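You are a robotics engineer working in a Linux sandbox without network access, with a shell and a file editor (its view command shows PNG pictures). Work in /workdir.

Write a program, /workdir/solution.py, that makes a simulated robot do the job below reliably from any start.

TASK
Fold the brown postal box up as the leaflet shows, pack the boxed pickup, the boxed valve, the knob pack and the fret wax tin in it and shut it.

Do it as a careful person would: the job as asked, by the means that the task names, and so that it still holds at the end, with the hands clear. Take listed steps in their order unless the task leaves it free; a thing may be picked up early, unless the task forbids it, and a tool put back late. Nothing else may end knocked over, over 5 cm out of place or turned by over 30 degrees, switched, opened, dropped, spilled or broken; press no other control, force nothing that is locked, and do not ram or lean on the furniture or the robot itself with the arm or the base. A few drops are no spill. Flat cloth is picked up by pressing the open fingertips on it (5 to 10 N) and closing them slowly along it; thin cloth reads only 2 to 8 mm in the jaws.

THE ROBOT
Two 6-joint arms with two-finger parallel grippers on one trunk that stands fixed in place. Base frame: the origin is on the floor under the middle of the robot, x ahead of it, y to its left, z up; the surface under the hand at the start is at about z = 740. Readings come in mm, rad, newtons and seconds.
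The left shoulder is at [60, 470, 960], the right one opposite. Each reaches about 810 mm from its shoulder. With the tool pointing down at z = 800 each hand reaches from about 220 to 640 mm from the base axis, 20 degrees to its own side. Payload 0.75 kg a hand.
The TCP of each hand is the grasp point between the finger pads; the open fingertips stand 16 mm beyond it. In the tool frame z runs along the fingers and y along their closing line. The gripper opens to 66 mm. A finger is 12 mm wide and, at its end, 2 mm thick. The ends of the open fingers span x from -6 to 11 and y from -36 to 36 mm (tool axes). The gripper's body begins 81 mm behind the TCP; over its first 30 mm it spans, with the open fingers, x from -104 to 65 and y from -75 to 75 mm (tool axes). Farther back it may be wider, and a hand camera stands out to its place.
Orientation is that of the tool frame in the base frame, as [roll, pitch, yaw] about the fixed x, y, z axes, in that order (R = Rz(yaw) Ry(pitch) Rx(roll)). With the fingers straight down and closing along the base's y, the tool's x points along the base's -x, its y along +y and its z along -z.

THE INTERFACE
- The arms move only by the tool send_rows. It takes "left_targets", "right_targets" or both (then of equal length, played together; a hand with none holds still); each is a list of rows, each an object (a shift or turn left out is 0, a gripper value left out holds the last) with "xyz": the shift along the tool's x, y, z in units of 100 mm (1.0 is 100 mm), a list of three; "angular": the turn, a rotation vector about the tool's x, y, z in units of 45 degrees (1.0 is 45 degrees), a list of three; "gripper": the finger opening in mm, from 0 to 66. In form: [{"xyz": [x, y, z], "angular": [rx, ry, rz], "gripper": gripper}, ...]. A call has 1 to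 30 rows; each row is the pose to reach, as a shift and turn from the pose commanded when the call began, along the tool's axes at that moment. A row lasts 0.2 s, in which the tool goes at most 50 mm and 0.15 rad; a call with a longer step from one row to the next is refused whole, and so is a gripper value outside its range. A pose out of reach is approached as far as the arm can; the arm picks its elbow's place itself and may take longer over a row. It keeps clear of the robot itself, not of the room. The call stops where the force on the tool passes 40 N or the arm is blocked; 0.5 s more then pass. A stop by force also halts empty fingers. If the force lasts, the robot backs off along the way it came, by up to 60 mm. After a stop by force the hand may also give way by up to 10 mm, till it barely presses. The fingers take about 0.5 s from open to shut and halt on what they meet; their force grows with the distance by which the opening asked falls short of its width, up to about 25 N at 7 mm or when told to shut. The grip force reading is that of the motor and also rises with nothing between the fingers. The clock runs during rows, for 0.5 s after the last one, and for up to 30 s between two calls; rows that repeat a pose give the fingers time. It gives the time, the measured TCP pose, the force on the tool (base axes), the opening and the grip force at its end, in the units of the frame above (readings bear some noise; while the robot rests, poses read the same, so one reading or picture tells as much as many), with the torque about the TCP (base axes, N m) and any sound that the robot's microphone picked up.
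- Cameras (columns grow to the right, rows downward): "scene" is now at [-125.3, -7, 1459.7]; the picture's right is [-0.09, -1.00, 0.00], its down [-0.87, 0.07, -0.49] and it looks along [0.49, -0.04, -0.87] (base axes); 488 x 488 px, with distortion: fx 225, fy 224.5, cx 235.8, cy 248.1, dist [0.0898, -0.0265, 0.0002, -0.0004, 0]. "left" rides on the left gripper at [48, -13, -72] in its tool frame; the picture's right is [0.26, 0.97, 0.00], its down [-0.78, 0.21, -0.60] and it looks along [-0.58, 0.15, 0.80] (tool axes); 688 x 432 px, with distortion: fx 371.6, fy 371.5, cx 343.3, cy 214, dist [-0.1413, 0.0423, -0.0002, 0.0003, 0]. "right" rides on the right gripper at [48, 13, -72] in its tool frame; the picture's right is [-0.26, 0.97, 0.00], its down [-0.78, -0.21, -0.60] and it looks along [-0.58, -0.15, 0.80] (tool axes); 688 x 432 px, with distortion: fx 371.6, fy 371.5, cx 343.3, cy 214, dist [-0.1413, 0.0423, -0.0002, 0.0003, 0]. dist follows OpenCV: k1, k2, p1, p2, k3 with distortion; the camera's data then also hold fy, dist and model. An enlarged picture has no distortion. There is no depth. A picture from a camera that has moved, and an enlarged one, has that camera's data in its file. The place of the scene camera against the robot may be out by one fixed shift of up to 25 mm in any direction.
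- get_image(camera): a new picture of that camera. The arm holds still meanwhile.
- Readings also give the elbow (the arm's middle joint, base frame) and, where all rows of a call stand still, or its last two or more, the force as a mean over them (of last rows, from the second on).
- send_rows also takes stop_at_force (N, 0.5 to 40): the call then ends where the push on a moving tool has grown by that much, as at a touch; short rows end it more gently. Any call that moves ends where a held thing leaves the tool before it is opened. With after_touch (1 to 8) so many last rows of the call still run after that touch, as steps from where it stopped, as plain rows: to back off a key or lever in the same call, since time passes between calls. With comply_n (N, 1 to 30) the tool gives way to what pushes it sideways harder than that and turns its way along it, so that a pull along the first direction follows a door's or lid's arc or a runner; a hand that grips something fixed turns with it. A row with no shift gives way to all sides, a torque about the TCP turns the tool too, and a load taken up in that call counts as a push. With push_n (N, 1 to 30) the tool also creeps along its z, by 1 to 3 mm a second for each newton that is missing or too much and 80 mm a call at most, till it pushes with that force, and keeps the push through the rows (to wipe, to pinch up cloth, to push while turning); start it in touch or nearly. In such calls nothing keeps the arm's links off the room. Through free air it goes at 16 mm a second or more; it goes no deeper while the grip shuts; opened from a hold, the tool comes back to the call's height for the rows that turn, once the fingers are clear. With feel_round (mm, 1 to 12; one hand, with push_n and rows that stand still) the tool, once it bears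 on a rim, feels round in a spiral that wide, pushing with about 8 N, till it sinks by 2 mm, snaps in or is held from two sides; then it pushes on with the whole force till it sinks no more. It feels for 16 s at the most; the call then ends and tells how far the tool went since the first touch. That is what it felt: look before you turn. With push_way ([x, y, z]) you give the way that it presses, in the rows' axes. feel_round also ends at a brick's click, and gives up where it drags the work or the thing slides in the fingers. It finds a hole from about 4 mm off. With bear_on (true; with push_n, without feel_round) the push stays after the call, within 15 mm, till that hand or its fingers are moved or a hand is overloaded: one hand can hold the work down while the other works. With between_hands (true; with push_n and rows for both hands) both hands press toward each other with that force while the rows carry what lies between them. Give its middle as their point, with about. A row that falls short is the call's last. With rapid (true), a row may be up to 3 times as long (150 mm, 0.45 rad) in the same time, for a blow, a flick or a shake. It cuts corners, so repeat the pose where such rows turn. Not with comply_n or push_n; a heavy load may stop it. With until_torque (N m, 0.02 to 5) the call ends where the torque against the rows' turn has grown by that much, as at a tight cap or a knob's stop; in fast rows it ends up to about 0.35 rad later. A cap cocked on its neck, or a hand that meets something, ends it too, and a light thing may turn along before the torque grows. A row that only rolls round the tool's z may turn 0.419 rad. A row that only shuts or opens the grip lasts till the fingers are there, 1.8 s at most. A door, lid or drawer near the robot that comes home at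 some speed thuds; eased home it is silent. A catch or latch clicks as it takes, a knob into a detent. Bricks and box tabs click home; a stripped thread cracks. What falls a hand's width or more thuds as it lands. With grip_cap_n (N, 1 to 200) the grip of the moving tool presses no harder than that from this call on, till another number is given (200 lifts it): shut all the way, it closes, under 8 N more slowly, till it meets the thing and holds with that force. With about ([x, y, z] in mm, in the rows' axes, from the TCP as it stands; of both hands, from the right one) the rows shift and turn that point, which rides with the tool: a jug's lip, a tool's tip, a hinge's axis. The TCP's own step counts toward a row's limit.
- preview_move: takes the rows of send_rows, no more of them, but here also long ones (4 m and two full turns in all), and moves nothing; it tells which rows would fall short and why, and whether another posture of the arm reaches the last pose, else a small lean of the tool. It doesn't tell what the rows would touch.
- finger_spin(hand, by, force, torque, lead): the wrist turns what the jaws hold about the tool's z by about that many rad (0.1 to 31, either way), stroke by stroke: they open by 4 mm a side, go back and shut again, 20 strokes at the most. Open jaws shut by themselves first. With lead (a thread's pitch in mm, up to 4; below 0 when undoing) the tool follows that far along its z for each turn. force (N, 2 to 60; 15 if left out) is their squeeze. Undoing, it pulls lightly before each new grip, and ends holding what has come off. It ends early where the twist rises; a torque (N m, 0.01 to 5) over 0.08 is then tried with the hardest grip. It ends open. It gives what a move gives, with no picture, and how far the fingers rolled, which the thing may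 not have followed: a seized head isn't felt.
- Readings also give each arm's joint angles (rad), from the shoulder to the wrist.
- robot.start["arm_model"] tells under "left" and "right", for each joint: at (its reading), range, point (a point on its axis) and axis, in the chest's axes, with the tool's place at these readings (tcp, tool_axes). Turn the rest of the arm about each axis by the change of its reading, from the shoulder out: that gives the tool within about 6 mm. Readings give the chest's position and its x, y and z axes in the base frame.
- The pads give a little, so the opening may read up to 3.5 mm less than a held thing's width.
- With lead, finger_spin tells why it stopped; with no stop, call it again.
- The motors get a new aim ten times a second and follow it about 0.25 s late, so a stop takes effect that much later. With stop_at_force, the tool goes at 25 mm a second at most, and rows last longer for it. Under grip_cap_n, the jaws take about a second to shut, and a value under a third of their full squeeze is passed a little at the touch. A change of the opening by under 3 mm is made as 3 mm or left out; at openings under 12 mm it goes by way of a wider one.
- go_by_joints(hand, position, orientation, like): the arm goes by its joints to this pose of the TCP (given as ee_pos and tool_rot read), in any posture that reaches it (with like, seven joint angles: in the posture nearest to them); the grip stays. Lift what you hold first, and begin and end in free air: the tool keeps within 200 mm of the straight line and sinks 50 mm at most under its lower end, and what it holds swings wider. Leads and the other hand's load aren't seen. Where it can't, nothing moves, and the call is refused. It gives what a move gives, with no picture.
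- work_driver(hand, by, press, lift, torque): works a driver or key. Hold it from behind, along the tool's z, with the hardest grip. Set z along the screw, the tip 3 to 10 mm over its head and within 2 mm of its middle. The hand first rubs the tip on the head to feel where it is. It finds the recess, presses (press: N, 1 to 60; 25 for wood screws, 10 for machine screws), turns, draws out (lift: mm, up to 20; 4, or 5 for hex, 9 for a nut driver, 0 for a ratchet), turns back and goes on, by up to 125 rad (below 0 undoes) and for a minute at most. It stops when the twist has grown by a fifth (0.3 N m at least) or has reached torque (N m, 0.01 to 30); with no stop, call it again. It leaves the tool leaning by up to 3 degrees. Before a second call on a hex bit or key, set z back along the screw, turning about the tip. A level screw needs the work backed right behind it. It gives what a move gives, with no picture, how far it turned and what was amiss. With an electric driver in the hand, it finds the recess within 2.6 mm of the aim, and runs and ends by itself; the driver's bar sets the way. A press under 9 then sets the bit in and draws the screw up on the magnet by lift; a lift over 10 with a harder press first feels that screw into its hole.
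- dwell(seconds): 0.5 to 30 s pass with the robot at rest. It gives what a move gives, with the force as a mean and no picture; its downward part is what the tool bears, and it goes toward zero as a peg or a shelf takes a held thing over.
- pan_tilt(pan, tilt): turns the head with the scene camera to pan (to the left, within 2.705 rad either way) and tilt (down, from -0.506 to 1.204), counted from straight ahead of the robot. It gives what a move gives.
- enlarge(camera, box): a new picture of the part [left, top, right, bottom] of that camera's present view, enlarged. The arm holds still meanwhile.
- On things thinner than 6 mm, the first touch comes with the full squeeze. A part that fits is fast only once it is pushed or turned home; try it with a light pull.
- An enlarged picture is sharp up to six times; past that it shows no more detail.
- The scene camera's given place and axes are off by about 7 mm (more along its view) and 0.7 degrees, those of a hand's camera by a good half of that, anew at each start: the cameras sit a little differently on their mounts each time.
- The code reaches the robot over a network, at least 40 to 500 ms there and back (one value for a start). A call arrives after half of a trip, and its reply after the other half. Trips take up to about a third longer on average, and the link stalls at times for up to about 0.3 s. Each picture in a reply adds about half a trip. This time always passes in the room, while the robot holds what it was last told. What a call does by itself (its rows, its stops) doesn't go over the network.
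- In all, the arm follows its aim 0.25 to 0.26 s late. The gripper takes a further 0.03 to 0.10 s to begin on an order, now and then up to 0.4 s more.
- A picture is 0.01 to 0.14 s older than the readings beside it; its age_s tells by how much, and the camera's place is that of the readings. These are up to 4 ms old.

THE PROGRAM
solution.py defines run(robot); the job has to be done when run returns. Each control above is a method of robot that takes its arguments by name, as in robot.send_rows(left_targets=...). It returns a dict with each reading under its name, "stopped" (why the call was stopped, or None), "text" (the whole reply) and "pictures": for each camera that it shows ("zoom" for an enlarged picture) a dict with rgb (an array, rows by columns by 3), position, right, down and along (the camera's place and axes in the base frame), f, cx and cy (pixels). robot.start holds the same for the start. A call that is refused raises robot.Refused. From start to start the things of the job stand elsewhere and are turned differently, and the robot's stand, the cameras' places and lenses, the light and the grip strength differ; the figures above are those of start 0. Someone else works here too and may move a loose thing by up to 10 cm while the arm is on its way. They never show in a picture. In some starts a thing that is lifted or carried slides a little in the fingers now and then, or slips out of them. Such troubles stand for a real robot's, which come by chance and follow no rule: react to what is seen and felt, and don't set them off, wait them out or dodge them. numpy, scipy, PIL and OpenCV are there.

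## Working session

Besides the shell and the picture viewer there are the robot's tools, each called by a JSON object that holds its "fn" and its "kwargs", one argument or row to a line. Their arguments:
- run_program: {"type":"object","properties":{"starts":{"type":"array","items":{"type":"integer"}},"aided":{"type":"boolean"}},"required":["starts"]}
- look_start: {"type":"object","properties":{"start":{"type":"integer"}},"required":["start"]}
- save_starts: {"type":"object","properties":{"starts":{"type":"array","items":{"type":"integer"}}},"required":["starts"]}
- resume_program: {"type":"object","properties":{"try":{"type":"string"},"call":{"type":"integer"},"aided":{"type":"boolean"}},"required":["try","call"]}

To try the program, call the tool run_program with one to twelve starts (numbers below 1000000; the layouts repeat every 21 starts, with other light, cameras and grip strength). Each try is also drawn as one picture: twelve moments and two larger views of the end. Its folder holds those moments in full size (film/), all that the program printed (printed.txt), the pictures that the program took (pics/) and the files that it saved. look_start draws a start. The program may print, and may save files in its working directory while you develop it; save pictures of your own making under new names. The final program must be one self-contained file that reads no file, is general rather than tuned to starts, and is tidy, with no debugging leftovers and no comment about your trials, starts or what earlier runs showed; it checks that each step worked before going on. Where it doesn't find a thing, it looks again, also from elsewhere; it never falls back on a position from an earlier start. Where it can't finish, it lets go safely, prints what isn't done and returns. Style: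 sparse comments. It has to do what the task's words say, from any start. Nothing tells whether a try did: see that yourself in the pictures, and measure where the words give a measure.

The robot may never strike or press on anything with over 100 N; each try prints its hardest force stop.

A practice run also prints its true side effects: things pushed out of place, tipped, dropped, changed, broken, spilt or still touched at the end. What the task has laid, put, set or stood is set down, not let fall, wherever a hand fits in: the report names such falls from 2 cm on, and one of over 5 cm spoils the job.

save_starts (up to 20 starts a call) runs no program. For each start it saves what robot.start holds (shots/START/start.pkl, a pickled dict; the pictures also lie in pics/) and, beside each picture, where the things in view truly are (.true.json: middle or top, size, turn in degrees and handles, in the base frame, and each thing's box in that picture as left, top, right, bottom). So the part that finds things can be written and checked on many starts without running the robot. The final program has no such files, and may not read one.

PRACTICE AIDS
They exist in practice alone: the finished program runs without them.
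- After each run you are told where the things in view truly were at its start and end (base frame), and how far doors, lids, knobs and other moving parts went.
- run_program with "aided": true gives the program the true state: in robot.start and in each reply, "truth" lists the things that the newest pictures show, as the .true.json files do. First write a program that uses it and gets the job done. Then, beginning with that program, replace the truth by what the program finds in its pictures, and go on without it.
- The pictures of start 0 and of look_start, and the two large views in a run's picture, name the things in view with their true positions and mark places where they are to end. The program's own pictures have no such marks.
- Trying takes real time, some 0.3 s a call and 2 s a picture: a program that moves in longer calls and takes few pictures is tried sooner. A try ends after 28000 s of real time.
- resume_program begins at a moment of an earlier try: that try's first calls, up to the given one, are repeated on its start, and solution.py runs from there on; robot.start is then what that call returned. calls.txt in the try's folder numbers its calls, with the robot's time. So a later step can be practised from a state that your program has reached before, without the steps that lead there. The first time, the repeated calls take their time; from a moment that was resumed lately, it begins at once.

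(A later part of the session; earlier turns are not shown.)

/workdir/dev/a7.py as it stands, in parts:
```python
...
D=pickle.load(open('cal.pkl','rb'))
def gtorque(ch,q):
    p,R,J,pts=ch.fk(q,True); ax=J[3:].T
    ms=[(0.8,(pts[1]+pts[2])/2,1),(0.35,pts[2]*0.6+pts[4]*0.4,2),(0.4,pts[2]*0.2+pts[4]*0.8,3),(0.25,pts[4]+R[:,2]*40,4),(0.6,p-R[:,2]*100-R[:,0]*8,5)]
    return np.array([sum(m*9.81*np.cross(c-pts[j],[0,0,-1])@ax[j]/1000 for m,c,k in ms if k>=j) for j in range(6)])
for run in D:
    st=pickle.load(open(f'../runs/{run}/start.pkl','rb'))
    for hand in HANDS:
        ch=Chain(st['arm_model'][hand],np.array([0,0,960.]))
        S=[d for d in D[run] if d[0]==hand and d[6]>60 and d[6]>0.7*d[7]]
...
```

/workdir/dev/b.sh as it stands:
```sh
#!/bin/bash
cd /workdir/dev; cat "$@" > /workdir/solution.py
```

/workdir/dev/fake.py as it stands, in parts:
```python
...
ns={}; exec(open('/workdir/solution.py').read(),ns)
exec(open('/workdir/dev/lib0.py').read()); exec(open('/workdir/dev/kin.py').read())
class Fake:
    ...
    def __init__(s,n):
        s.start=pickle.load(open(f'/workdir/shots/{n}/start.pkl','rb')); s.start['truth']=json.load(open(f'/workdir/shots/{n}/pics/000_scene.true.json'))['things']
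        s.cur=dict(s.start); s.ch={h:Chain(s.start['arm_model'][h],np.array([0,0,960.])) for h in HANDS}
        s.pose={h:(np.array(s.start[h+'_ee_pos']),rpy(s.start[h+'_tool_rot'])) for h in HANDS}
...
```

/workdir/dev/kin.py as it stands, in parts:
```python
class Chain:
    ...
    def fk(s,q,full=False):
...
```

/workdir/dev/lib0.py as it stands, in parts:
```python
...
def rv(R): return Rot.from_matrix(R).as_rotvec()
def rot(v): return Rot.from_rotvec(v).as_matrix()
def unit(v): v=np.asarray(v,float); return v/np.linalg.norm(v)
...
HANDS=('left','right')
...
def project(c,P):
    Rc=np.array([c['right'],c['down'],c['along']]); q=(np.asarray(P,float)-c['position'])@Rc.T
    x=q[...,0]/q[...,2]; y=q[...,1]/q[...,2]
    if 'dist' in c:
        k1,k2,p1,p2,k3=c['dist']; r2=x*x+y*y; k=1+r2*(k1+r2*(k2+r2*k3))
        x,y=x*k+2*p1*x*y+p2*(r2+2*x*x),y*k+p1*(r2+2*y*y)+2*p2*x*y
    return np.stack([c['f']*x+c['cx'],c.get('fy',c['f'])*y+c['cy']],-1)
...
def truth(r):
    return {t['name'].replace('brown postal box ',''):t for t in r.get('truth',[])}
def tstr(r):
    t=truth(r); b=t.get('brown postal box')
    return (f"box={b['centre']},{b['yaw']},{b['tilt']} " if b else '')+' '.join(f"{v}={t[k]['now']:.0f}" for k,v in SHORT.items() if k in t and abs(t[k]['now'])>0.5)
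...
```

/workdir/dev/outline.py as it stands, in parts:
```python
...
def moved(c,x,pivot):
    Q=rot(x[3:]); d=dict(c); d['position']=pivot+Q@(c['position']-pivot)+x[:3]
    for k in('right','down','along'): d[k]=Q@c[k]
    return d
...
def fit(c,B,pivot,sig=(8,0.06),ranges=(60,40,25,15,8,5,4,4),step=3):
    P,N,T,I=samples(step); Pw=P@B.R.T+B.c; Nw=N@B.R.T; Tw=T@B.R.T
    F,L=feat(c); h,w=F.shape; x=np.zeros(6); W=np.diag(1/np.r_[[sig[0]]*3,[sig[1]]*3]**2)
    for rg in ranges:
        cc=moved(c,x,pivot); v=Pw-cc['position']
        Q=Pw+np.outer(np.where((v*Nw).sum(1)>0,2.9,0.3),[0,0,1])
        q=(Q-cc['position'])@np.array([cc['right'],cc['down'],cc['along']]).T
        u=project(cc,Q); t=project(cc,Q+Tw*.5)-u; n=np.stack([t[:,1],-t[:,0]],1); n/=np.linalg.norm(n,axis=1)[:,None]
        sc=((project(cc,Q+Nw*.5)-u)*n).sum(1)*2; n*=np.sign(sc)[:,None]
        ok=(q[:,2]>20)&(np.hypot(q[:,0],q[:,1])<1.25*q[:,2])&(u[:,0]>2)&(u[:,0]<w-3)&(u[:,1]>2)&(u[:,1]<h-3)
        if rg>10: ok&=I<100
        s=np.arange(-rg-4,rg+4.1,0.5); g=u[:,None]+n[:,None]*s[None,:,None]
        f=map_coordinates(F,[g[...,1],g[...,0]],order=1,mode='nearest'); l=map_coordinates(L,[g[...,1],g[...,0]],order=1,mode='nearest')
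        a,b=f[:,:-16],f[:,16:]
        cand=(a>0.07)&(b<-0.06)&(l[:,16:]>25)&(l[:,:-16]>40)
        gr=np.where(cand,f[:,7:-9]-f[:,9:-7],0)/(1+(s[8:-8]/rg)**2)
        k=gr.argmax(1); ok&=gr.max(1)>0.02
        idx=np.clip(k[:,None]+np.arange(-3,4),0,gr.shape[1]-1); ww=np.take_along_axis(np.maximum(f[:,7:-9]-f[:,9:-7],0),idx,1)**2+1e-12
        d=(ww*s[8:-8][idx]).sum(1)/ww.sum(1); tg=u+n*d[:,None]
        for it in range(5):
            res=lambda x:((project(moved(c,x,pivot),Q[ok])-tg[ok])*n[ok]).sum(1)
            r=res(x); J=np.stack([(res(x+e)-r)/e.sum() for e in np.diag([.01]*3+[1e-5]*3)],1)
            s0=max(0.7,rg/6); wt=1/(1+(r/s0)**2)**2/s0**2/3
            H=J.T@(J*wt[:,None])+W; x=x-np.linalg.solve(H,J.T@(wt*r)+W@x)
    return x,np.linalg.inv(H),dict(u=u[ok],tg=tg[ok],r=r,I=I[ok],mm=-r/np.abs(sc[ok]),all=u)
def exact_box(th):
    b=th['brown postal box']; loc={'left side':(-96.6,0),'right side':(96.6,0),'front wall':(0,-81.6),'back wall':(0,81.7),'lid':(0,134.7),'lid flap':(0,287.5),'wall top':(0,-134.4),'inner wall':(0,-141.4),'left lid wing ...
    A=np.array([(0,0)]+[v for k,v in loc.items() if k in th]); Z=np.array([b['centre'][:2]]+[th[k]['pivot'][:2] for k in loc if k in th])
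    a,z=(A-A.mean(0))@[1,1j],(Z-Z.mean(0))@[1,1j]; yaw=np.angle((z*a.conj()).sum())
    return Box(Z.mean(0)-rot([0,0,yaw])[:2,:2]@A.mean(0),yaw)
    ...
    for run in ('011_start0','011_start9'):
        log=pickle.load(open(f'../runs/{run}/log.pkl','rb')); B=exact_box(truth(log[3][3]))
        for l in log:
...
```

```bash
cd /workdir/dev; cat > a9.py <<'E'
exec(open('a7.py').read().split('for run in D')[0])
src=open('outline.py').read().split("def fit")[1].split('def exact_box')[0].replace("dict(u=u[ok]","dict(Q=Q[ok],n=n[ok],u=u[ok]")
exec('def fit'+src)
import os
if not os.path.exists('obs.pkl'):
    O={}
    for run in D:
        log=pickle.load(open(f'../runs/{run}/log.pkl','rb')); B=exact_box(truth(log[3][3])); O[run]=(B.c,B.R,[])
        for h,q,p,R,x,C,_,_,c in D[run]:
            tip=p+R@[2,0,16]; _,_,o=fit(moved(c,x,tip),B,tip,ranges=(4,4)); k=abs(o['r'])<1.5
            O[run][2].append((h,q,p,R,{a:b for a,b in c.items() if a!='rgb'},o['Q'][k],o['n'][k],o['tg'][k]))
    pickle.dump(O,open('obs.pkl','wb'))
O=pickle.load(open('obs.pkl','rb'))
def gn(res,v,sig,n=6,s0=0.5):
    for _ in range(n):
        r=res(v); J=np.stack([(res(v+e)-r)/e.sum() for e in np.diag(sig*1e-4)],1); s=max(s0,2*np.median(abs(r)))
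        w=1/(1+(r/s)**2)/s**2/10; H=J.T@(J*w[:,None])+np.diag(sig**-2.); v=v-np.linalg.solve(H,J.T@(w*r)+v/sig**2)
    return v,np.sqrt(np.diag(np.linalg.inv(H)))
for run in O:
    st=pickle.load(open(f'../runs/{run}/start.pkl','rb')); Bc,BR,obs=O[run]
    for hand in HANDS:
        ch=Chain(st['arm_model'][hand],np.array([0,0,960.])); S=[d for d in obs if d[0]==hand][::2]; G=[gtorque(ch,d[1]) for d in S]
        def res(v,split=False):
            out=[]
            for (h,q,p,R,c,Q,n,tg),g in zip(S,G):
                p0,R0=ch.fk(q); p1,R1=ch.fk(q+v[:6]+v[19:25]*g+v[25:31]*np.tanh(g/0.05)); T=R1@rot(v[9:12])@R0.T
                d=dict(c); d['position']=p1+R1@(R0.T@(c['position']-p0)+v[6:9])
                for k in('right','down','along'): d[k]=T@c[k]
                d['f']=c['f']*(1+v[15]); d['fy']=c['fy']*(1+v[15]); d['cx']=c['cx']+v[16]; d['cy']=c['cy']+v[17]; d['dist']=np.array(c['dist'])+[v[18],0,0,0,0]
                out.append(((project(d,(Q-Bc)@rot([0,0,v[14]]).T+Bc+[v[12],v[13],0])-tg)*n).sum(1))
            return out if split else np.concatenate(out)
        for name,a,b in (('plain',1e-5,1e-5),('intr',1,1e-5),('flex',1e-5,1)):
            sig=np.r_[[0.05]*6,[5]*3,[0.01]*3,.4,.4,.002,np.array([.02,5,5,.02])*a,np.array([.002]*3+[.03]*3+[0.01]*6)*b]
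            v,sd=gn(res,np.zeros(len(sig)),sig)
            print(run[4:],hand,name,np.median(abs(res(v))).round(2),np.array([np.median(abs(r)) for r in res(v,True)[::2]]).round(1),'off',np.degrees(v[:6]),'cam',v[6:9],np.degrees(v[9:12]), v[15:19]*[100,1,1,100] if a==1 else np.degrees(v[19:]) if b==1 else '')
E
python3 a9.py
```

```text
start0 left plain 0.18 [0.2 0.2 0.2 0.2 0.2 0.1 0.3 0.2 0.2] off [-0.56 -0.16  0.26  1.36 -0.2  -3.92] cam [-0.12  1.22  3.09] [-0.31 -0.04  0.07] 
start0 left intr 0.17 [0.2 0.1 0.1 0.1 0.2 0.1 0.3 0.1 0.2] off [-0.56 -0.18  0.3   1.34 -0.23 -3.85] cam [-0.25  1.08  3.74] [-0.34  0.28  0.08] [ 0.03  0.68 -2.48 -0.25]
start0 left flex 0.16 [0.2 0.1 0.2 0.1 0.1 0.1 0.3 0.1 0.2] off [-0.57 -0.21  0.19  1.34 -0.24 -3.93] cam [-0.25  1.23  3.39] [-0.3 -0.   0.1] [ 0.   -0.    0.04 -0.01  0.1   0.08  0.   -0.01  0.01 -0.01 -0.04  0.1 ]
start0 right plain 0.6 [1.3 0.9 0.5 0.6 0.9 0.6 0.6 0.3 0.7] off [-0.75  0.43 -0.78 -0.37  2.13 -1.24] cam [-5.59 -0.72  4.69] [-0.04  0.2  -0.03] 
start0 right intr 0.56 [0.6 0.7 0.5 0.7 1.  0.7 0.6 0.4 0.7] off [-0.75  0.4  -0.77 -0.39  2.14 -1.71] cam [-3.84  0.47  2.9 ] [-0.62 -0.05 -0.06] [ 1.24  5.69  0.12 -0.42]
start0 right flex 0.42 [1.2 0.3 0.5 0.4 0.6 0.6 0.1 0.4 0.2] off [-0.73  0.96 -1.11 -0.54  2.2  -1.12] cam [-5.24  0.08  4.33] [ 0.2   0.05 -0.01] [ 0.   -0.05  0.07 -2.29 -0.58  0.11  0.    0.04 -0.04  0.33  0.03  0.11]
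start9 left plain 0.2 [0.2 0.1 0.2 0.2 0.3 0.1 0.3 0.3 0.2] off [ 0.02  0.06 -0.16 -0.86  1.48 -0.13] cam [ 5.11 -4.2  -2.5 ] [-0.14  0.09  0.14] 
start9 left intr 0.19 [0.2 0.1 0.1 0.2 0.3 0.2 0.3 0.3 0.2] off [ 0.02  0.03 -0.09 -0.85  1.46 -0.09] cam [ 4.46 -4.56 -1.48] [-0.17  0.32  0.14] [-0.38  0.09 -1.87 -0.04]
start9 left flex 0.19 [0.3 0.1 0.1 0.2 0.3 0.1 0.3 0.2 0.1] off [ 0.02  0.47 -0.48 -0.88  1.52 -0.09] cam [ 5.15 -4.46 -3.22] [-0.19  0.09  0.12] [ 0.   -0.03  0.03 -0.08 -0.07 -0.02  0.    0.02 -0.02 -0.08 -0.03 -0.17]
start9 right plain 0.49 [0.2 0.3 0.5 0.4 0.7 0.3 0.4 0.6 0.9] off [-0.9  -0.69  0.29  2.95  1.6   0.09] cam [-0.71 -0.59 -2.62] [-0.51  0.07  0.01] 
start9 right intr 0.48 [0.3 0.2 0.4 0.4 0.4 0.3 0.5 0.7 0.9] off [-0.9  -0.69  0.25  2.95  1.6   0.25] cam [-0.48 -1.43 -2.45] [-0.22 -0.32  0.03] [ 0.08 -2.42  3.43 -0.23]
start9 right flex 0.26 [0.3 0.3 0.2 0.2 0.3 0.2 0.4 0.5 0.3] off [-0.9   0.53 -0.64  3.22  1.79  0.23] cam [-0.5  -0.71 -4.71] [-0.42  0.07  0.04] [ 0.   -0.09  0.12  2.92 -0.21 -0.42  0.    0.02 -0.03 -0.7  -0.09 -0.62]
```

```bash
cd /workdir/dev; cat > a10.py <<'E'
exec(open('a9.py').read().split('for run in O:')[0])
for run in O:
    log=pickle.load(open(f'../runs/{run}/log.pkl','rb'))
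    print(set(tstr(l[3]) for l in log))
    st=pickle.load(open(f'../runs/{run}/start.pkl','rb'))
    for h in HANDS:
        m=st['arm_model'][h]; print(h,m['point'],m['axis'])
        ch=Chain(m,np.array([0,0,960.]))
        print(np.array([np.r_[R.T@(c['position']-p),np.degrees(rv(R.T@np.array([c['right'],c['down'],c['along']]).T))] for hh,q,p,R,c,*_ in O[run][2] if hh==h]).std(0), np.array([np.r_[ch.fk(q)[0]-p,np.degrees(rv(ch.fk(q)[1]@R.T))] for hh,q,p,R,c,*_ in O[run][2] if hh==h]).std(0))
    for d in D[run]:
        if d[0]=='right': print(d[4][:3],np.degrees(d[4][3:]),d[6],end=' | ')
    break
E
python3 a10.py
```

```text
{'box=[436.0, -85.0, 741.0],2.0,0 '}
left [[60.0, 470.0, -48.0], [60.0, 470.0, 0.0], [60.0, 470.0, 0.0], [171.0, 317.5, 240.8], [288.4, 156.3, 226.1], [347.1, 75.6, 218.8], [346.3, 76.6, 114.0]] [[0.0, 0.0, -1.0], [0.8084, 0.5886, 0.0], [0.0, 0.0, 0.0], [0.8084, 0.5886, 0.0], [-0.587, 0.8062, 0.0733], [0.8084, 0.5887, -0.0009], [0.0079, -0.0093, 0.9999]]
[0.17 0.25 0.2  0.07 0.05 0.05] [0.3  0.31 0.34 0.04 0.05 0.06]
right [[60.0, -470.0, -48.1], [60.0, -470.0, 0.0], [60.0, -470.0, 0.0], [164.7, -437.3, 285.5], [353.3, -378.3, 254.7], [447.6, -348.9, 239.3], [446.7, -349.3, 134.6]] [[0.0, 0.0, 1.0], [-0.2983, 0.9545, 0.0], [0.0, 0.0, 0.0], [-0.2983, 0.9545, 0.0], [0.9431, 0.2947, -0.1541], [-0.2984, 0.9544, -0.0008], [-0.0089, -0.0037, -1.0]]
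[0.48 0.63 0.37 0.07 0.07 0.07] [0.32 0.3  0.38 0.05 0.06 0.07]
[12.23 -7.62 -5.02] [-2.43  0.81  0.41] 86 | [12.15 -7.48 -5.23] [-2.46  0.71  0.33] 85 | [12.25 -7.72 -5.28] [-2.37  0.69  0.47] 85 | [12.1  -7.42 -5.07] [-2.51  0.64  0.28] 86 | [ 7.06  4.6  -1.22] [0.83 0.8  1.82] 230 | [ 6.77  4.37 -0.9 ] [0.84 0.78 1.79] 232 | [ 6.53  4.78 -0.9 ] [0.83 0.78 1.76] 231 | [ 6.5   4.65 -0.87] [0.82 0.77 1.77] 234 | [14.61 -2.2  -3.91] [-2.43  0.44  0.34] 192 | [14.16 -1.96 -4.19] [-2.43  0.45  0.29] 195 | [14.12 -2.28 -4.02] [-2.45  0.44  0.29] 193 | [14.06 -1.93 -4.1 ] [-2.43  0.46  0.32] 194 | [5.12 8.   2.15] [1.03 0.64 1.67] 229 | [5.35 8.05 2.54] [1.   0.64 1.71] 232 | [5.15 7.71 2.32] [0.99 0.66 1.73] 227 | [5.14 7.91 2.2 ] [1.04 0.66 1.65] 227 | [ 8.93  3.04 -3.49] [-1.03  0.69  1.78] 101 | [ 9.05  3.06 -3.53] [-1.02  0.71  1.82] 103 | [ 8.72  3.04 -3.94] [-0.99  0.74  1.83] 104 | [ 8.97  2.94 -3.46] [-1.03  0.75  1.83] 106 | [11.18 -3.71 -3.96] [-2.08  1.08  0.71] 229 | [11.34 -3.63 -3.74] [-2.08  1.05  0.72] 230 | [11.34 -3.66 -3.64] [-2.1   1.05  0.71] 229 | [11.21 -3.49 -4.19] [-2.07  1.08  0.71] 234 | [ 9.8  -7.91 -3.41] [-2.06  1.27  0.86] 97 | [ 9.81 -7.61 -3.18] [-2.12  1.3   0.8 ] 94 | [ 9.82 -7.54 -2.95] [-2.07  1.3   0.87] 98 | [ 9.65 -7.67 -3.17] [-2.07  1.33  0.88] 95 | [13.23 -7.92 -1.67] [-1.98  1.02  0.7 ] 143 | [13.39 -7.86 -1.66] [-1.99  0.99  0.71] 143 | [13.03 -7.9  -1.56] [-1.98  1.01  0.72] 143 | [13.11 -7.87 -1.3 ] [-2.01  0.96  0.7 ] 143 | [ 6.73  3.32 -3.17] [0.89 0.45 1.88] 150 | [ 6.74  3.49 -3.16] [0.91 0.45 1.91] 149 | [ 6.79  3.38 -3.34] [0.89 0.47 1.89] 148 | [ 7.09  3.51 -2.94] [0.91 0.43 1.9 ] 149 | 
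```

```bash
cd /workdir/dev; cat > a11.py <<'E'
exec(open('a7.py').read().split('for run in D')[0])
def skew(v): return np.array([[0,-v[2],v[1]],[v[2],0,-v[0]],[-v[1],v[0],0]])
for run in D:
    st=pickle.load(open(f'../runs/{run}/start.pkl','rb'))
    for hand in HANDS:
        ch=Chain(st['arm_model'][hand],np.array([0,0,960.]))
        S=[d for d in D[run] if d[0]==hand]; A=[];b=[];X={}
        for i,d in enumerate(S):
            h,q,p,R,x,C,_,_,c=d; g=gtorque(ch,q)
            p0,R0,J,pts=ch.fk(q,True); J=J.copy(); J[:3]-=skew(R0@[2,0,16])@J[3:]; tip=p0+R0@[2,0,16]
            M=np.zeros((6,12)); M[:,:6]=J; M[:3,6:9]=R0; M[3:,9:12]=R0
            L=np.linalg.inv(np.linalg.cholesky(C+np.diag([.1]*3+[.0002]*3)**2)); A.append(L@M); b.append(L@x)
            def add(k,*cols): X.setdefault(k,[]).append(L@np.array(cols).T)
            add('baseT',*np.eye(6)[:3]); add('baseR',*[np.r_[np.cross(e,tip-pts[0]),e]/57.3 for e in np.eye(3)])
            for j in range(6):
                add(f'lin{j}',J[:,j]*q[j]/57.3); add(f'g{j}',J[:,j]*g[j]/57.3); add(f'sg{j}',J[:,j]*np.tanh(g[j]/0.03)/57.3)
                for k in (1,2): add(f'h{k}_{j}',J[:,j]*np.sin(k*q[j])/57.3,J[:,j]*np.cos(k*q[j])/57.3)
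                if j<5:
                    a=J[3:,j]; n=np.cross(a,J[3:,j+1]) if j not in(1,) else unit(pts[2]-pts[1]); n=unit(n); m=np.cross(a,n)
                    add(f'T{j}',*[np.r_[e,0,0,0] for e in (a,n,m)]); add(f'R{j}',*[np.r_[np.cross(e,tip-pts[j+1]),e]/57.3 for e in (n,m)])
        A=np.vstack(A); b=np.concatenate(b); sig=np.r_[[0.05]*6,[5]*3,[0.01]*3]; got=[]
        def solve(keys):
            E=[np.vstack(X[k]) for k in keys]; AA=np.hstack([A]+E); s=np.r_[sig,[5]*(AA.shape[1]-12)]
            v=np.linalg.solve(AA.T@AA+np.diag(s**-2),AA.T@b); return np.sqrt(np.mean((AA@v-b)**2)).round(2),v[12:]
        print(run,hand,solve([])[0])
        for it in range(3):
            r=sorted((solve(got+[k])[0],k) for k in X if k not in got); got.append(r[0][1]); print('   ',[(float(a),k) for a,k in r[:5]],solve(got)[1])
E
python3 a11.py
```

```text
011_start0 left 0.9
    [(0.84, 'T4'), (0.85, 'T0'), (0.85, 'T1'), (0.85, 'T3'), (0.86, 'R1')] [ 0.43 -0.56  1.49]
    [(0.81, 'g5'), (0.81, 'h2_5'), (0.81, 'sg5'), (0.82, 'R1'), (0.82, 'T0')] [ 0.39 -0.65  1.46  2.79]
    [(0.78, 'T3'), (0.78, 'h1_4'), (0.78, 'h2_4'), (0.79, 'R1'), (0.79, 'T0')] [ 0.16 -1.16  2.02  2.89  0.58 -1.1  -0.16]
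011_start0 right 4.09
    [(1.09, 'baseT'), (2.47, 'T0'), (2.92, 'T2'), (3.21, 'T1'), (3.44, 'h1_5')] [10.16  3.25  1.83]
    [(0.98, 'h1_1'), (0.98, 'h2_1'), (1.0, 'T2'), (1.01, 'lin1'), (1.02, 'g1')] [11.25  3.99 -0.77  0.34  0.14]
    [(0.93, 'T0'), (0.93, 'T2'), (0.94, 'T1'), (0.95, 'h1_0'), (0.96, 'g2')] [11.14  4.91 -0.39  0.26 -0.02 -0.39  0.51  1.53]
011_start9 left 1.49
    [(0.95, 'baseT'), (1.22, 'T2'), (1.28, 'T0'), (1.37, 'R3'), (1.37, 'g3')] [ 5.   -0.44 -1.44]
    [(0.86, 'baseR'), (0.89, 'R1'), (0.91, 'R0'), (0.91, 'h1_1'), (0.91, 'h2_1')] [ 5.45  0.11 -0.85 -0.1   0.08 -0.24]
    [(0.83, 'R1'), (0.83, 'T0'), (0.83, 'T1'), (0.83, 'T2'), (0.83, 'T3')] [ 5.68  0.23 -0.48 -0.05  0.1  -0.22 -0.06 -0.02]
011_start9 right 2.98
    [(1.54, 'baseR'), (2.54, 'T0'), (2.54, 'baseT'), (2.59, 'R3'), (2.6, 'T1')] [ 0.06  0.9  -0.92]
    [(1.17, 'baseT'), (1.28, 'T2'), (1.31, 'T0'), (1.33, 'T1'), (1.37, 'T4')] [ 0.23  0.81 -0.7   3.2  -1.79  0.11]
    [(1.06, 'T3'), (1.08, 'R3'), (1.09, 'T4'), (1.1, 'R4'), (1.12, 'T0')] [ 0.07  0.91 -0.71  3.32 -1.47 -0.33 -1.13  1.6   0.14]
```

```bash
cd /workdir/dev
cat > core.py <<'E'
import numpy as np, cv2, pickle
from scipy.spatial.transform import Rotation as Rot
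np.set_printoptions(precision=1, suppress=True, linewidth=170)
HANDS=('left','right')
def rpy(v): return Rot.from_euler('xyz', v).as_matrix()
def to_rpy(R): return Rot.from_matrix(R).as_euler('xyz')
def rv(R): return Rot.from_matrix(R).as_rotvec()
def rot(v): return cv2.Rodrigues(np.array(v,float))[0]
def unit(v): v=np.asarray(v,float); return v/np.linalg.norm(v)
def frame(z,y):
    z=unit(z); y=np.asarray(y,float); y=unit(y-z*(y@z)); return np.column_stack([np.cross(y,z),y,z])
def sind(a): return np.sin(np.radians(a))
def cosd(a): return np.cos(np.radians(a))
DOWN=frame([0,0,-1],[0,1,0])
USED=[0,1,3,4,5,6]
KP=np.array([135,300,250,60,60,14.])
class Chain:
    def __init__(s,model,err=np.zeros(12)):
        chest=np.array([0,0,960.]); pt=np.array(model['point'])[USED]+chest; Q=rot(err[9:12])
        place=lambda p:(p-pt[1])@Q.T+pt[1]+err[6:9]
        s.at=np.array(model['at'])[USED]-err[:6]; s.lim=np.array(model['range'])[USED]
        s.pt=place(pt); s.ax=np.array([Q@unit(model['axis'][i]) for i in USED])
        s.p0=place(np.array(model['tcp'])+chest)
        U,_,V=np.linalg.svd(np.array(model['tool_axes']).T); s.R0=Q@U@V
    def fk(s,q,full=False):
        R=np.eye(3); t=np.zeros(3); pts=[]; axs=[]
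        for a,o,d in zip(s.ax,s.pt,q-s.at):
            pts.append(R@o+t); axs.append(R@a)
            Q=rot(a*d); t=t+R@(o-Q@o); R=R@Q
        p=R@s.p0+t
        if not full: return p,R@s.R0
        pts=np.array(pts); axs=np.array(axs)
        return p,R@s.R0,np.vstack([np.cross(axs,p-pts).T,axs.T]),pts
    def ik(s,p,R,q,n=40):
        q=np.array(q,float); W=np.array([1,1,1,200,200,200.])
        for _ in range(n):
            a,A,J,_=s.fk(q,True); e=np.r_[p-a,rv(R@A.T)]*W
            if e@e<1e-4: break
            J=J*W[:,None]; d=np.linalg.solve(J.T@J+np.eye(6)*(1+0.02*min(e@e,1e4)),J.T@e)
            q=np.clip(q+d*min(1,0.5/np.abs(d).max()),s.lim[:,0],s.lim[:,1])
        return q,np.sqrt(e@e)
def qof(r,h): return np.array(r[h+'_joint angles'])[USED]
class Pose:
    """tool point `at` (tool axes) lies at p; F: force that it is to exert"""
    def __init__(s,p,R,grip=None,at=(0,0,0),F=(0,0,0)):
        s.p=np.array(p,float); s.R=R; s.grip=grip; s.at=np.array(at,float); s.F=np.array(F,float)
    @property
    def tcp(s): return s.p-s.R@s.at
    def but(s,d=0,**kw):
        x=Pose(**{**vars(s),**kw}); x.p=x.p+d; return x
class Arm:
    def __init__(s,name,start):
        s.name=name; s.model=start['arm_model'][name]; s.nom=Chain(s.model); s.set(np.zeros(18))
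        s.qd=qof(start,name); s.cmd=s.nom.fk(s.qd); s.off=np.zeros(6); s.des=Pose(*s.ch.fk(s.qd),66.)
    def set(s,err): s.err=np.array(err,float); s.ch=Chain(s.model,s.err)
    def band(s,q):
        p,R,J,pts=s.nom.fk(q,True); ax=J[3:].T
        lev=lambda j,c: np.cross(c-pts[j],[0,0,-1])@ax[j]/1000
        hand=(pts[4]+p)/2
        g3,g4=-0.06*lev(3,hand),-0.045*lev(4,hand)
        up=np.array([0.0027,-0.0012,0.001,0.005+g3,0.0043+g4,0.003])
        dn=np.array([-0.0037,-0.0205-0.07*lev(1,pts[2])-0.013*lev(1,pts[4]),-0.0137,-0.002+g3,-0.0036+g4,-0.006])
        return dn,up
    def aim(s,w):
        q,e=s.ch.ik(w.tcp,w.R,s.qd)
        if e>3: raise RuntimeError(f'IK MISS {s.name} {w.p} {e:.1f} {np.round(q,2).tolist()}')
        s.off=np.clip(s.off+8*(q-s.qd),*s.band(q)); s.qd=q; s.des=w
        J=s.ch.fk(q,True)[2]; tau=J.T@np.r_[w.F,np.cross(w.R@w.at,w.F)]/1000
        return s.nom.fk(q+s.off+tau/KP)
    def posture(s,p,R):
        w=np.asarray(p)-200*R[:,2]; sh=s.ch.pt[1]; sg=1 if s.name=='right' else -1
        q=np.array([sg*np.arctan2(w[1]-sh[1],w[0]-sh[0]),0.5,1.3,0,1.2,0]); best=None
        for q6 in (0,1.6,-1.6):
            q[5]=q6; x,e=s.ch.ik(p,R,q); c=e+abs(x[3])+(5 if x[4]<0 else 0)
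            if best is None or c<best[0]: best=(c,x,e)
        return best[1:]
    def camera(s,c,q):
        p0,R0=s.nom.fk(q); p1,R1=s.ch.fk(q); T=R1@rot(s.err[15:])@R0.T
        return dict(c,position=p1+R1@(R0.T@(c['position']-p0)+s.err[12:15]),**{k:T@c[k] for k in('right','down','along')})
class Rig:
    def __init__(s,robot):
        s.r=robot; s.last=robot.start; s.n=0; s.log=[]; s.arm={h:Arm(h,robot.start) for h in HANDS}
    def call(s,name,**kw):
        r=getattr(s.r,name)(**kw); s.n+=1
        if 'left_ee_pos' in r: s.last=r
        s.log.append((s.n,name,kw,r,{h:vars(s.arm[h].des) for h in HANDS}))
        return r
    def meas(s,h,at=(0,0,0)):
        p,R=s.arm[h].ch.fk(qof(s.last,h)); return p+R@np.array(at,float),R
    def force(s,h): return np.array(s.last[h+'_ft_force'])
    def sync(s,h):
        a=s.arm[h]; a.qd=qof(s.last,h); p,R=s.meas(h,a.des.at); a.des=a.des.but(p=p,R=R,F=(0,0,0))
        qc,_=a.nom.ik(*a.cmd,a.qd); a.off=np.clip(qc-a.qd,*a.band(a.qd))
    def joints(s,h,p,R,**kw):
        r=s.call('go_by_joints',hand=h,position=[float(x) for x in p],orientation=[float(x) for x in to_rpy(R)],**kw)
        s.arm[h].cmd=(np.array(p,float),R); s.sync(h); return r
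    def move(s,step=25.,turn=0.1,hold=0,**kw):
        ways={h:kw.pop(h) for h in HANDS if h in kw}
        ways={h:(w if isinstance(w,list) else [w]) for h,w in ways.items()}; rows={h:[] for h in ways}
        for i in range(max(len(w) for w in ways.values())):
            legs={}
            for h,w in ways.items():
                a,b=s.arm[h].des,w[min(i,len(w)-1)]
                legs[h]=(a.but(p=a.tcp+a.R@b.at,at=b.at),b if b.grip is not None else b.but(grip=a.grip))
            k=int(np.ceil(max(max(1,np.linalg.norm(b.p-a.p)/step,np.linalg.norm(rv(a.R.T@b.R))/turn,np.linalg.norm(b.F-a.F)/6) for a,b in legs.values())-1e-6))
            for h,(a,b) in legs.items():
                w=rv(a.R.T@b.R)
                for t in np.arange(1,k+1)/k:
                    x=Pose(a.p+(b.p-a.p)*t,a.R@rot(w*t),a.grip+(b.grip-a.grip)*t,b.at,a.F+(b.F-a.F)*t)
                    rows[h].append((*s.arm[h].aim(x),x.grip))
        for h in rows: rows[h]+=[rows[h][-1]]*hold
        for a in range(0,len(next(iter(rows.values()))),30):
            args={}
            for h in rows:
                p0,R0=s.arm[h].cmd
                args[h+'_targets']=[{'xyz':(R0.T@(p-p0)/100).tolist(),'angular':(rv(R0.T@R)/(np.pi/4)).tolist(),'gripper':float(np.clip(g,0,66))} for p,R,g in rows[h][a:a+30]]
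                s.arm[h].cmd=rows[h][a:a+30][-1][:2]
            r=s.call('send_rows',**args,**kw)
            x=[t for t in r['text'].split('\n') if not t.startswith(('left_','right_','t:','chest','head','left joints','right joints'))]
            if x: print('NOTE',s.n,x)
            if r['stopped']:
                print('STOP',r['stopped'])
                for h in rows: s.arm[h].cmd=s.arm[h].nom.fk(qof(r,h)); s.sync(h)
                break
        return r
    def transit(s,**kw):
        ways={}
        for h in HANDS:
            if h in kw:
                t=kw.pop(h); a=s.arm[h]; q,e=a.posture(t.tcp,t.R)
                if e>2: raise RuntimeError(f'unreachable {h} {t.p} {e}')
                ways[h]=(a,q,t)
        n=max(int(np.abs(q-a.qd).max()/0.07)+1 for a,q,t in ways.values())
        return s.move(**{h:[Pose(*a.ch.fk(a.qd+(q-a.qd)*k/n),t.grip) for k in range(1,n)]+[t] for h,(a,q,t) in ways.items()},step=36,turn=0.125,**kw)
    def zoom(s,p,half):
        c=s.scene; u=project(c,np.array([p],float))[0]; w=half*c['f']/np.linalg.norm(np.array(p)-c['position'])
        return s.call('enlarge',camera='scene',box=[int(round(x)) for x in (u[0]-w,u[1]-w,u[0]+w,u[1]+w)])['pictures']['zoom']
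    def look(s,cam='scene'):
        c=s.call('get_image',camera=cam)['pictures'][cam]
        if cam=='scene': s.scene=c
        return c
def project(c,P):
    Rc=np.array([c['right'],c['down'],c['along']]); q=(np.asarray(P,float)-c['position'])@Rc.T
    x=q[...,0]/q[...,2]; y=q[...,1]/q[...,2]
    if 'dist' in c:
        k1,k2,p1,p2,k3=c['dist']; r2=x*x+y*y; k=1+r2*(k1+r2*(k2+r2*k3))
        x,y=x*k+2*p1*x*y+p2*(r2+2*x*x),y*k+p1*(r2+2*y*y)+2*p2*x*y
    return np.stack([c['f']*x+c['cx'],c.get('fy',c['f'])*y+c['cy']],-1)
class Box:
    def __init__(s,c,yaw): s.c=np.array([c[0],c[1],740.]); s.yaw=yaw; s.R=rot([0,0,yaw])
    def p(s,x,y,z): return s.c+s.R@np.array([x,y,z],float)
    def d(s,x,y,z): return s.R@np.array([x,y,z],float)
    def local(s,p): return (np.asarray(p)-s.c)@s.R
E
cat > aid.py <<'E'
SHORT={'left side':'Ls','right side':'Rs','left front ear':'Lfe','right front ear':'Rfe','left back ear':'Lbe','right back ear':'Rbe','front wall':'fw','wall top':'wt','inner wall':'iw','back wall':'bw','lid':'lid','left lid wing':'Lw','right lid wing':'Rw','lid flap':'fl'}
def truth(r): return {t['name'].replace('brown postal box ',''):t for t in r.get('truth',[])}
def tstr(r):
    t=truth(r); b=t.get('brown postal box')
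    return ("box=%.0f,%.0f,%.0f,%.0f,%.0f "%(*b['centre'],b['yaw'],b['tilt']) if b else '')+' '.join(f"{v}={t[k]['now']:.0f}" for k,v in SHORT.items() if k in t and abs(t[k]['now'])>0.5)
def exact_box(th):
    b=th['brown postal box']; loc={'left side':(-96.6,0),'right side':(96.6,0),'front wall':(0,-81.6),'back wall':(0,81.7)}
    if all(abs(th[k]['now'])<2 for k in('back wall','lid') if k in th): loc.update({'lid':(0,134.7),'lid flap':(0,287.5),'left lid wing':(-91.8,211.4),'right lid wing':(91.8,211.4)})
    A=np.array([(0,0)]+[v for k,v in loc.items() if k in th]); Z=np.array([b['centre'][:2]]+[th[k]['pivot'][:2] for k in loc if k in th])
    a,z=(A-A.mean(0))@[1,1j],(Z-Z.mean(0))@[1,1j]; yaw=np.angle((z*a.conj()).sum())
    return Box(Z.mean(0)-rot([0,0,yaw])[:2,:2]@A.mean(0),yaw)
def show(g,h,tag='',B=None):
    w=g.arm[h].des; p,R=g.meas(h,w.at); M=np.eye(3) if B is None else B.R.T
    print(f"[{g.n}] {tag} {h[0]} p={M@(p-(0 if B is None else B.c))} d={M@(p-w.p)} F={np.round(M@g.force(h)).astype(int)} g={g.last[h+'_grip_width']} {tstr(g.last)}")
def guarded(f):
    def run(robot):
        g=Rig(robot)
        pickle.dump({k:v for k,v in robot.start.items() if k!='pictures'},open('start.pkl','wb'))
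        try: f(robot,g)
        finally: pickle.dump(g.log,open('log.pkl','wb'))
    return run
E
cat > a12.py <<'E'
exec(open('core.py').read()); exec(open('aid.py').read())
np.set_printoptions(precision=2)
O=pickle.load(open('obs.pkl','rb')); out={}
def gn(res,v,sig,n=6,s0=0.4):
    for _ in range(n):
        r=res(v); J=np.stack([(res(v+e)-r)/e.sum() for e in np.diag(sig*1e-4)],1); s=max(s0,2*np.median(abs(r)))
        w=1/(1+(r/s)**2)/s**2/10; H=J.T@(J*w[:,None])+np.diag(sig**-2.); v=v-np.linalg.solve(H,J.T@(w*r)+v/sig**2)
    return v,np.linalg.inv(H)
for run in O:
    st=pickle.load(open(f'../runs/{run}/start.pkl','rb')); Bc,BR,obs=O[run]
    for hand in HANDS:
        a=Arm(hand,st); S=[d for d in obs if d[0]==hand]
        def res(v):
            a.set(v); return np.concatenate([((project(a.camera(c,q),Q)-tg)*n).sum(1) for h,q,p,R,c,Q,n,tg in S])
        sig=np.r_[[0.03]*6,[6]*3,[0.01]*3,[4]*3,[0.006]*3]
        v,C=gn(res,np.zeros(18),sig)
        print(run,hand,np.median(abs(res(v))).round(2),'off',np.degrees(v[:6]),'base',v[6:9],np.degrees(v[9:12]),'cam',v[12:15],np.degrees(v[15:]))
        out.setdefault(int(run.split('start')[1]),{})[hand]=np.round(v,5).tolist()
        tips=[]
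        for x in np.random.default_rng(0).multivariate_normal(v,C,50): a.set(x); tips.append(a.ch.fk(S[0][1])[0])
        print('   tip sd',np.std(tips,0))
open('cals.py','w').write('CALS='+repr(out)+'\n')
E
python3 a12.py
```

```text
011_start0 left 0.2 off [-0.46  0.17  0.16  1.37 -0.23 -3.8 ] base [-0.09  1.44 -0.44] [-0.26 -0.15  0.05] cam [-0.47  0.74  3.07] [-0.41  0.06  0.15]
   tip sd [0.12 0.12 0.17]
011_start0 right 0.24 off [-0.15  0.17  0.47 -0.04  1.89 -1.18] base [9.98 2.26 1.52] [ 0.12 -0.2  -0.02] cam [-4.8  -2.7   4.08] [-0.07 -0.24 -0.05]
   tip sd [0.11 0.15 0.14]
011_start9 left 0.18 off [ 0.28 -0.02  0.02 -0.83  1.52 -0.14] base [ 5.24 -0.07 -0.92] [-0.06  0.08 -0.03] cam [ 5.55 -4.28 -3.91] [-0.16 -0.02  0.1 ]
   tip sd [0.11 0.15 0.15]
011_start9 right 0.19 off [-0.81 -0.51 -0.38  2.67  1.93  0.21] base [ 3.9  -2.13  0.79] [ 0.2   0.79 -0.09] cam [ 0.1   1.95 -3.74] [-0.15  0.13 -0.03]
   tip sd [0.11 0.16 0.14]
```

```bash
cd /workdir/dev; cat > e6.py <<'E'
@guarded
def run(robot,g):
    for h in HANDS: g.arm[h].set(CALS[0][h])
    B=exact_box(truth(robot.start))
    g.call('pan_tilt',pan=0,tilt=0.9)
    g.joints('left',[330,150,980],DOWN); g.joints('right',[330,-250,980],DOWN); g.look()
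    RL=frame(B.d(0,-1,-1),B.d(1,0,0)); o=[-4,0,16]
    L=Pose(B.p(0,30,150),RL,66,o)
    g.move(left=L); L=L.but(p=B.p(0,10,12)); g.move(left=L,hold=1); show(g,'left','',B)
    for z in (6,4,3,2,1,0,-2): g.move(left=L.but(p=B.p(0,10,z)),step=2,hold=1); show(g,'left',z,B)
    L=L.but(p=B.p(0,10,3))
    for f in (5,10,15,20): g.move(left=L.but(F=B.d(0,0,-f)),hold=2); show(g,'left',f,B)
    g.look('left')
    a=10
    RR=frame(B.d(sind(a),0,-cosd(a)),B.d(-1,0,0)); P=Pose(B.p(-175,-50,130),RR,66,[2,33,16])
    g.move(right=P); g.move(right=P.but(p=B.p(-156,-10,10)),hold=1); show(g,'right','',B)
    for N in (8,14,20):
        for z in (3,0): g.move(right=P.but(p=B.p(-154,-10,z)),step=3,hold=1); show(g,'right',z,B)
        g.move(right=P.but(p=B.p(-149.7,-10,0),F=B.d(0,0,-3)),step=2,hold=1); show(g,'right','edge',B)
        g.move(right=P.but(p=B.p(-149.7,-10,0),F=B.d(N,0,-3)),left=L.but(F=B.d(-N/2,0,-20)),hold=1); show(g,'right',N,B); show(g,'left','',B)
        g.look('left'); g.look('right')
        for th in (3,6,10,15,20,30,45):
            g.move(right=P.but(p=B.p(-96.6-53*cosd(th),-10,53*sind(th)),F=B.d(N*min(1,15/th),0,0)),step=3,hold=1); show(g,'right',th,B)
            if th>=10 and truth(g.last)['left side']['now']<1: break
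        g.look('right')
        if truth(g.last)['left side']['now']>20: break
        g.move(right=P.but(p=B.p(-160,-10,20)),left=L.but(F=B.d(0,0,-20)))
        B=exact_box(truth(g.last))
    g.zoom(B.p(-100,0,0),150)
E
./b.sh core.py aid.py cals.py e6.py; sed -i "s#exec(open('/workdir/dev/lib0.py').read()); exec(open('/workdir/dev/kin.py').read())#exec(open('/workdir/dev/core.py').read())#; s#Chain(s.start\['arm_model'\]\[h\],np.array(\[0,0,960.\]))#Chain(s.start['arm_model'][h])#" fake.py; python3 fake.py 0 | grep -v '^   q' | tail -12
```

```text
[35]  l p=[-32.1  11.2 -12.1] d=[-32.1   1.2 -15.1] F=[ 0  0 -1] g=65.9 box=436,-85,741,2,0 
[38] 3 r p=[-118.7   -1.7   29.6] d=[30.8  8.3 26.8] F=[1 0 0] g=65.9 box=436,-85,741,2,0 
[39] 6 r p=[-118.5   -1.9   32.3] d=[30.8  8.1 26.8] F=[1 0 0] g=65.9 box=436,-85,741,2,0 
[40] 10 r p=[-118.    -2.2   35.9] d=[30.8  7.8 26.7] F=[1 0 0] g=65.9 box=436,-85,741,2,0 
[43] 3 r p=[-148.8   -5.1    6.4] d=[5.2 4.9 3.4] F=[1 0 0] g=65.9 box=436,-85,741,2,0 
[44] 0 r p=[-148.8   -4.8    3.4] d=[5.2 5.2 3.4] F=[1 0 0] g=65.9 box=436,-85,741,2,0 
[45] edge r p=[-147.    -7.9    1. ] d=[2.7 2.1 1. ] F=[1 0 0] g=65.9 box=436,-85,741,2,0 
[46] 20 r p=[-114.9  -11.1    8.9] d=[34.8 -1.1  8.9] F=[1 0 0] g=65.9 box=436,-85,741,2,0 
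[46]  l p=[-42.1   8.5 -13.9] d=[-42.1  -1.5 -16.9] F=[ 0  0 -1] g=65.9 box=436,-85,741,2,0 
[49] 3 r p=[-109.    -3.2   32.2] d=[40.6  6.8 29.5] F=[1 0 0] g=65.9 box=436,-85,741,2,0 
[50] 6 r p=[-108.8   -3.4   35. ] d=[40.5  6.6 29.4] F=[1 0 0] g=65.9 box=436,-85,741,2,0 
[51] 10 r p=[-108.3   -3.7   38.6] d=[40.5  6.3 29.4] F=[1 0 0] g=65.9 box=436,-85,741,2,0 
```

{"fn": "run_program", "kwargs": {
  "starts": [0],
  "aided": true
}}

```text
start 0: the program ran to its end; ended at 91 s after 65 calls; force stops 0; side effects: spares box is still touched; picture: runs/012_start0/film.png
truly, at the start (base frame, mm): brown postal box middle [436.0, -85.0, 741.0], turned 2.0 degrees; boxed pickup middle [492.0, -532.0, 752.0], turned 61.0 degrees; brown postal box inside top [436.0, -83.0, 743.0], turned 2.0 degrees; boxed valve middle [292.0, -380.0, 753.0], turned 47.0 degrees; knob pack middle [282.0, 264.0, 751.0], turned 91.0 degrees; fret wax tin middle [428.0, 317.0, 750.0], turned -113.0 degrees; brown postal box left lid wing middle [316.0, 125.0, 741.0], turned to 0.0 degrees (shut 90.0, open 0.0); brown postal box left back ear middle [309.0, 18.0, 741.0], turned to 0.0 degrees (shut 90.0, open 0.0); brown postal box lid middle [428.0, 126.0, 741.0], turned to 0.0 degrees (shut 90.0, open 0.0); brown postal box back wall middle [432.0, 23.0, 741.0], turned to -0.0 degrees (shut 90.0, open 0.0); brown postal box inner wall middle [443.0, -252.0, 741.0], turned to -0.0 degrees (shut 90.0, open 0.0); brown postal box wall top middle [442.0, -223.0, 741.0], turned to -0.0 degrees (shut 90.0, open 0.0); brown postal box lid flap middle [424.0, 225.0, 741.0], turned to 0.0 degrees (shut 90.0, open 0.0); brown postal box left side middle [313.0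, -90.0, 741.0], turned to 0.0 degrees (shut 90.0, open 0.0); brown postal box front wall middle [440.0, -193.0, 741.0], turned to -0.0 degrees (shut 90.0, open 0.0); brown postal box right lid wing middle [540.0, 134.0, 741.0], turned to 0.0 degrees (shut 90.0, open 0.0)
truly, at the end (base frame, mm): brown postal box middle [448.0, -84.0, 741.0], turned 4.0 degrees; boxed pickup middle [492.0, -532.0, 752.0], turned 61.0 degrees; brown postal box inside top [448.0, -82.0, 743.0], turned 4.0 degrees; boxed valve middle [292.0, -380.0, 753.0], turned 47.0 degrees; knob pack middle [282.0, 264.0, 751.0], turned 91.0 degrees; fret wax tin middle [428.0, 317.0, 750.0], turned -113.0 degrees; brown postal box left side middle [325.0, -91.0, 747.0], turned to 11.9 degrees (shut 90.0, open 0.0); brown postal box back wall middle [441.0, 24.0, 742.0], turned to 0.1 degrees (shut 90.0, open 0.0); brown postal box left front ear middle [332.0, -199.0, 747.0], turned to -0.0 degrees (shut 90.0, open 0.0); brown postal box left back ear middle [319.0, 16.0, 747.0], turned to 0.0 degrees (shut 90.0, open 0.0); brown postal box front wall middle [455.0, -192.0, 742.0], turned to 0.3 degrees (shut 90.0, open 0.0); brown postal box right side middle [571.0, -76.0, 742.0], turned to 0.0 degrees (shut 90.0, open 0.0); brown postal box wall top middle [456.0, -222.0, 742.0], turned to -0.0 degrees (shut 90.0, open 0.0); brown postal box right back ear middle [564.0, 31.0, 742.0], turned to 0.1 degrees (shut 90.0, open 0.0); brown postal box lid middle [434.0, 127.0, 742.0], turned to -0.1 degrees (shut 90.0, open 0.0); brown postal box inner wall middle [458.0, -251.0, 742.0], turned to -0.0 degrees (shut 90.0, open 0.0)
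truly, parts that move: brown postal box left lid wing turns from 90 (shut) to 0 (open) degrees: 0 at the start, 0 to 0 on the way, 0 at the end; brown postal box left back ear turns from 90 (shut) to 0 (open) degrees: 0 at the start, 0 to 0 on the way, 0 at the end; brown postal box lid turns from 90 (shut) to 0 (open) degrees: 0 at the start, -0.1 to 0 on the way, -0.1 at the end; brown postal box back wall turns from 90 (shut) to 0 (open) degrees: -0 at the start, -0 to 0.1 on the way, 0.1 at the end; brown postal box inner wall turns from 90 (shut) to 0 (open) degrees: -0 at the start, -0 to -0 on the way, -0 at the end; brown postal box wall top turns from 90 (shut) to 0 (open) degrees: -0 at the start, -0 to -0 on the way, -0 at the end; brown postal box lid flap turns from 90 (shut) to 0 (open) degrees: 0 at the start, 0 to 0 on the way, 0 at the end; brown postal box left side turns from 90 (shut) to 0 (open) degrees: 0 at the start, 0 to 28.1 on the way, 11.9 at the end
[-7 -1 -7] g=65.9 box=436,-85,741,2,0 Ls=14
[32] 30 r p=[-135.9  -10.    26.9] d=[ 6.6 -0.   0.4] F=[ 0  0 -5] g=65.9 box=436,-85,741,2,0 
[35] 3 r p=[-152.9   -9.2    2.6] d=[ 1.1  0.8 -0.4] F=[-4 -5  3] g=65.9 box=436,-85,741,2,0 
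[36] 0 r p=[-152.6   -8.9    0.5] d=[1.4 1.1 0.5] F=[-3 -4  4] g=65.9 box=436,-85,741,2,0 
[37] edge r p=[-152.8   -8.4    0.8] d=[-3.1  1.6  0.8] F=[-7 -4  8] g=65.9 box=436,-85,741,2,0 
[38] 14 r p=[-149.    -9.6    0.8] d=[0.7 0.4 0.8] F=[-20  -8  10] g=65.9 box=435,-85,741,2,0 
[38]  l p=[-4.7 11.  12.2] d=[-5.   1.2  9.2] F=[ 5  1 15] g=65.9 box=435,-85,741,2,0 
[41] 3 r p=[-147.8  -10.1    1. ] d=[ 1.7 -0.1 -1.7] F=[-16  -2  -6] g=65.9 box=436,-85,741,2,0 
[42] 6 r p=[-147.2   -9.4    2.7] d=[ 2.1  0.6 -2.8] F=[-15  -2  -6] g=65.9 box=436,-85,741,2,0 Ls=1
[43] 10 r p=[-146.1   -9.9    5.3] d=[ 2.7  0.1 -3.9] F=[-15  -1  -7] g=65.9 box=437,-84,741,2,0 Ls=5
[44] 15 r p=[-144.9  -11.     9.4] d=[ 2.9 -1.  -4.3] F=[-16   0  -6] g=65.9 box=438,-84,741,3,0 Ls=9
[45] 20 r p=[-143.8  -10.8   14.1] d=[ 2.6 -0.8 -4. ] F=[-9  2 -8] g=65.9 box=439,-84,741,3,0 Ls=14
[46] 30 r p=[-131.1  -11.4   28.2] d=[11.4 -1.4  1.7] F=[ 0  0 -4] g=65.9 box=439,-84,741,3,0 Ls=2
[47] 45 r p=[-126.2  -11.    38.4] d=[ 7.8 -1.   0.9] F=[-1 -1 -6] g=65.9 box=438,-84,741,3,0 Ls=2
[50] 3 r p=[-152.7  -10.3    2.8] d=[ 1.3 -0.3 -0.2] F=[-4 -4  3] g=65.9 box=438,-85,741,3,0 Ls=2
[51] 0 r p=[-152.6  -10.2    0.7] d=[ 1.4 -0.2  0.7] F=[-5 -7  6] g=65.9 box=438,-85,741,3,0 Ls=2
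[52] edge r p=[-152.5   -9.6    0.8] d=[-2.8  0.4  0.8] F=[-6 -6  9] g=65.9 box=438,-85,741,3,0 Ls=2
[53] 20 r p=[-145.6  -11.     0.2] d=[ 4.1 -1.   0.2] F=[-27 -12  14] g=65.9 box=440,-84,741,3,0 Ls=2
[53]  l p=[-7.9 11.7 11.1] d=[-5.9  1.8  8.1] F=[14 -2 15] g=65.9 box=440,-84,741,3,0 Ls=2
[56] 3 r p=[-140.7  -11.1    0.8] d=[ 8.8 -1.1 -1.9] F=[-17   0  -5] g=65.9 box=445,-83,741,3,0 Ls=3
[57] 6 r p=[-138.   -11.1    3. ] d=[11.3 -1.1 -2.5] F=[-16  -1  -6] g=65.9 box=447,-83,741,3,0 Ls=4
[58] 10 r p=[-137.4  -11.3    6.9] d=[11.4 -1.3 -2.3] F=[-16  -2  -6] g=65.9 box=448,-83,741,3,0 Ls=9
[59] 15 r p=[-136.4  -11.6   11.6] d=[11.4 -1.6 -2.1] F=[-16  -2  -6] g=65.9 box=448,-83,741,4,0 Ls=14
[60] 20 r p=[-135.4  -10.9   15.9] d=[11.  -0.9 -2.2] F=[-9  1 -7] g=65.9 box=448,-83,741,4,0 Ls=19
[61] 30 r p=[-132.6  -11.5   24.5] d=[ 9.9 -1.5 -2. ] F=[-5  2 -8] g=65.9 box=448,-83,741,4,0 Ls=28
[62] 45 r p=[-123.5  -10.4   39.1] d=[10.5 -0.4  1.7] F=[ 0  0 -5] g=65.9 box=448,-83,741,4,0 Ls=12
```

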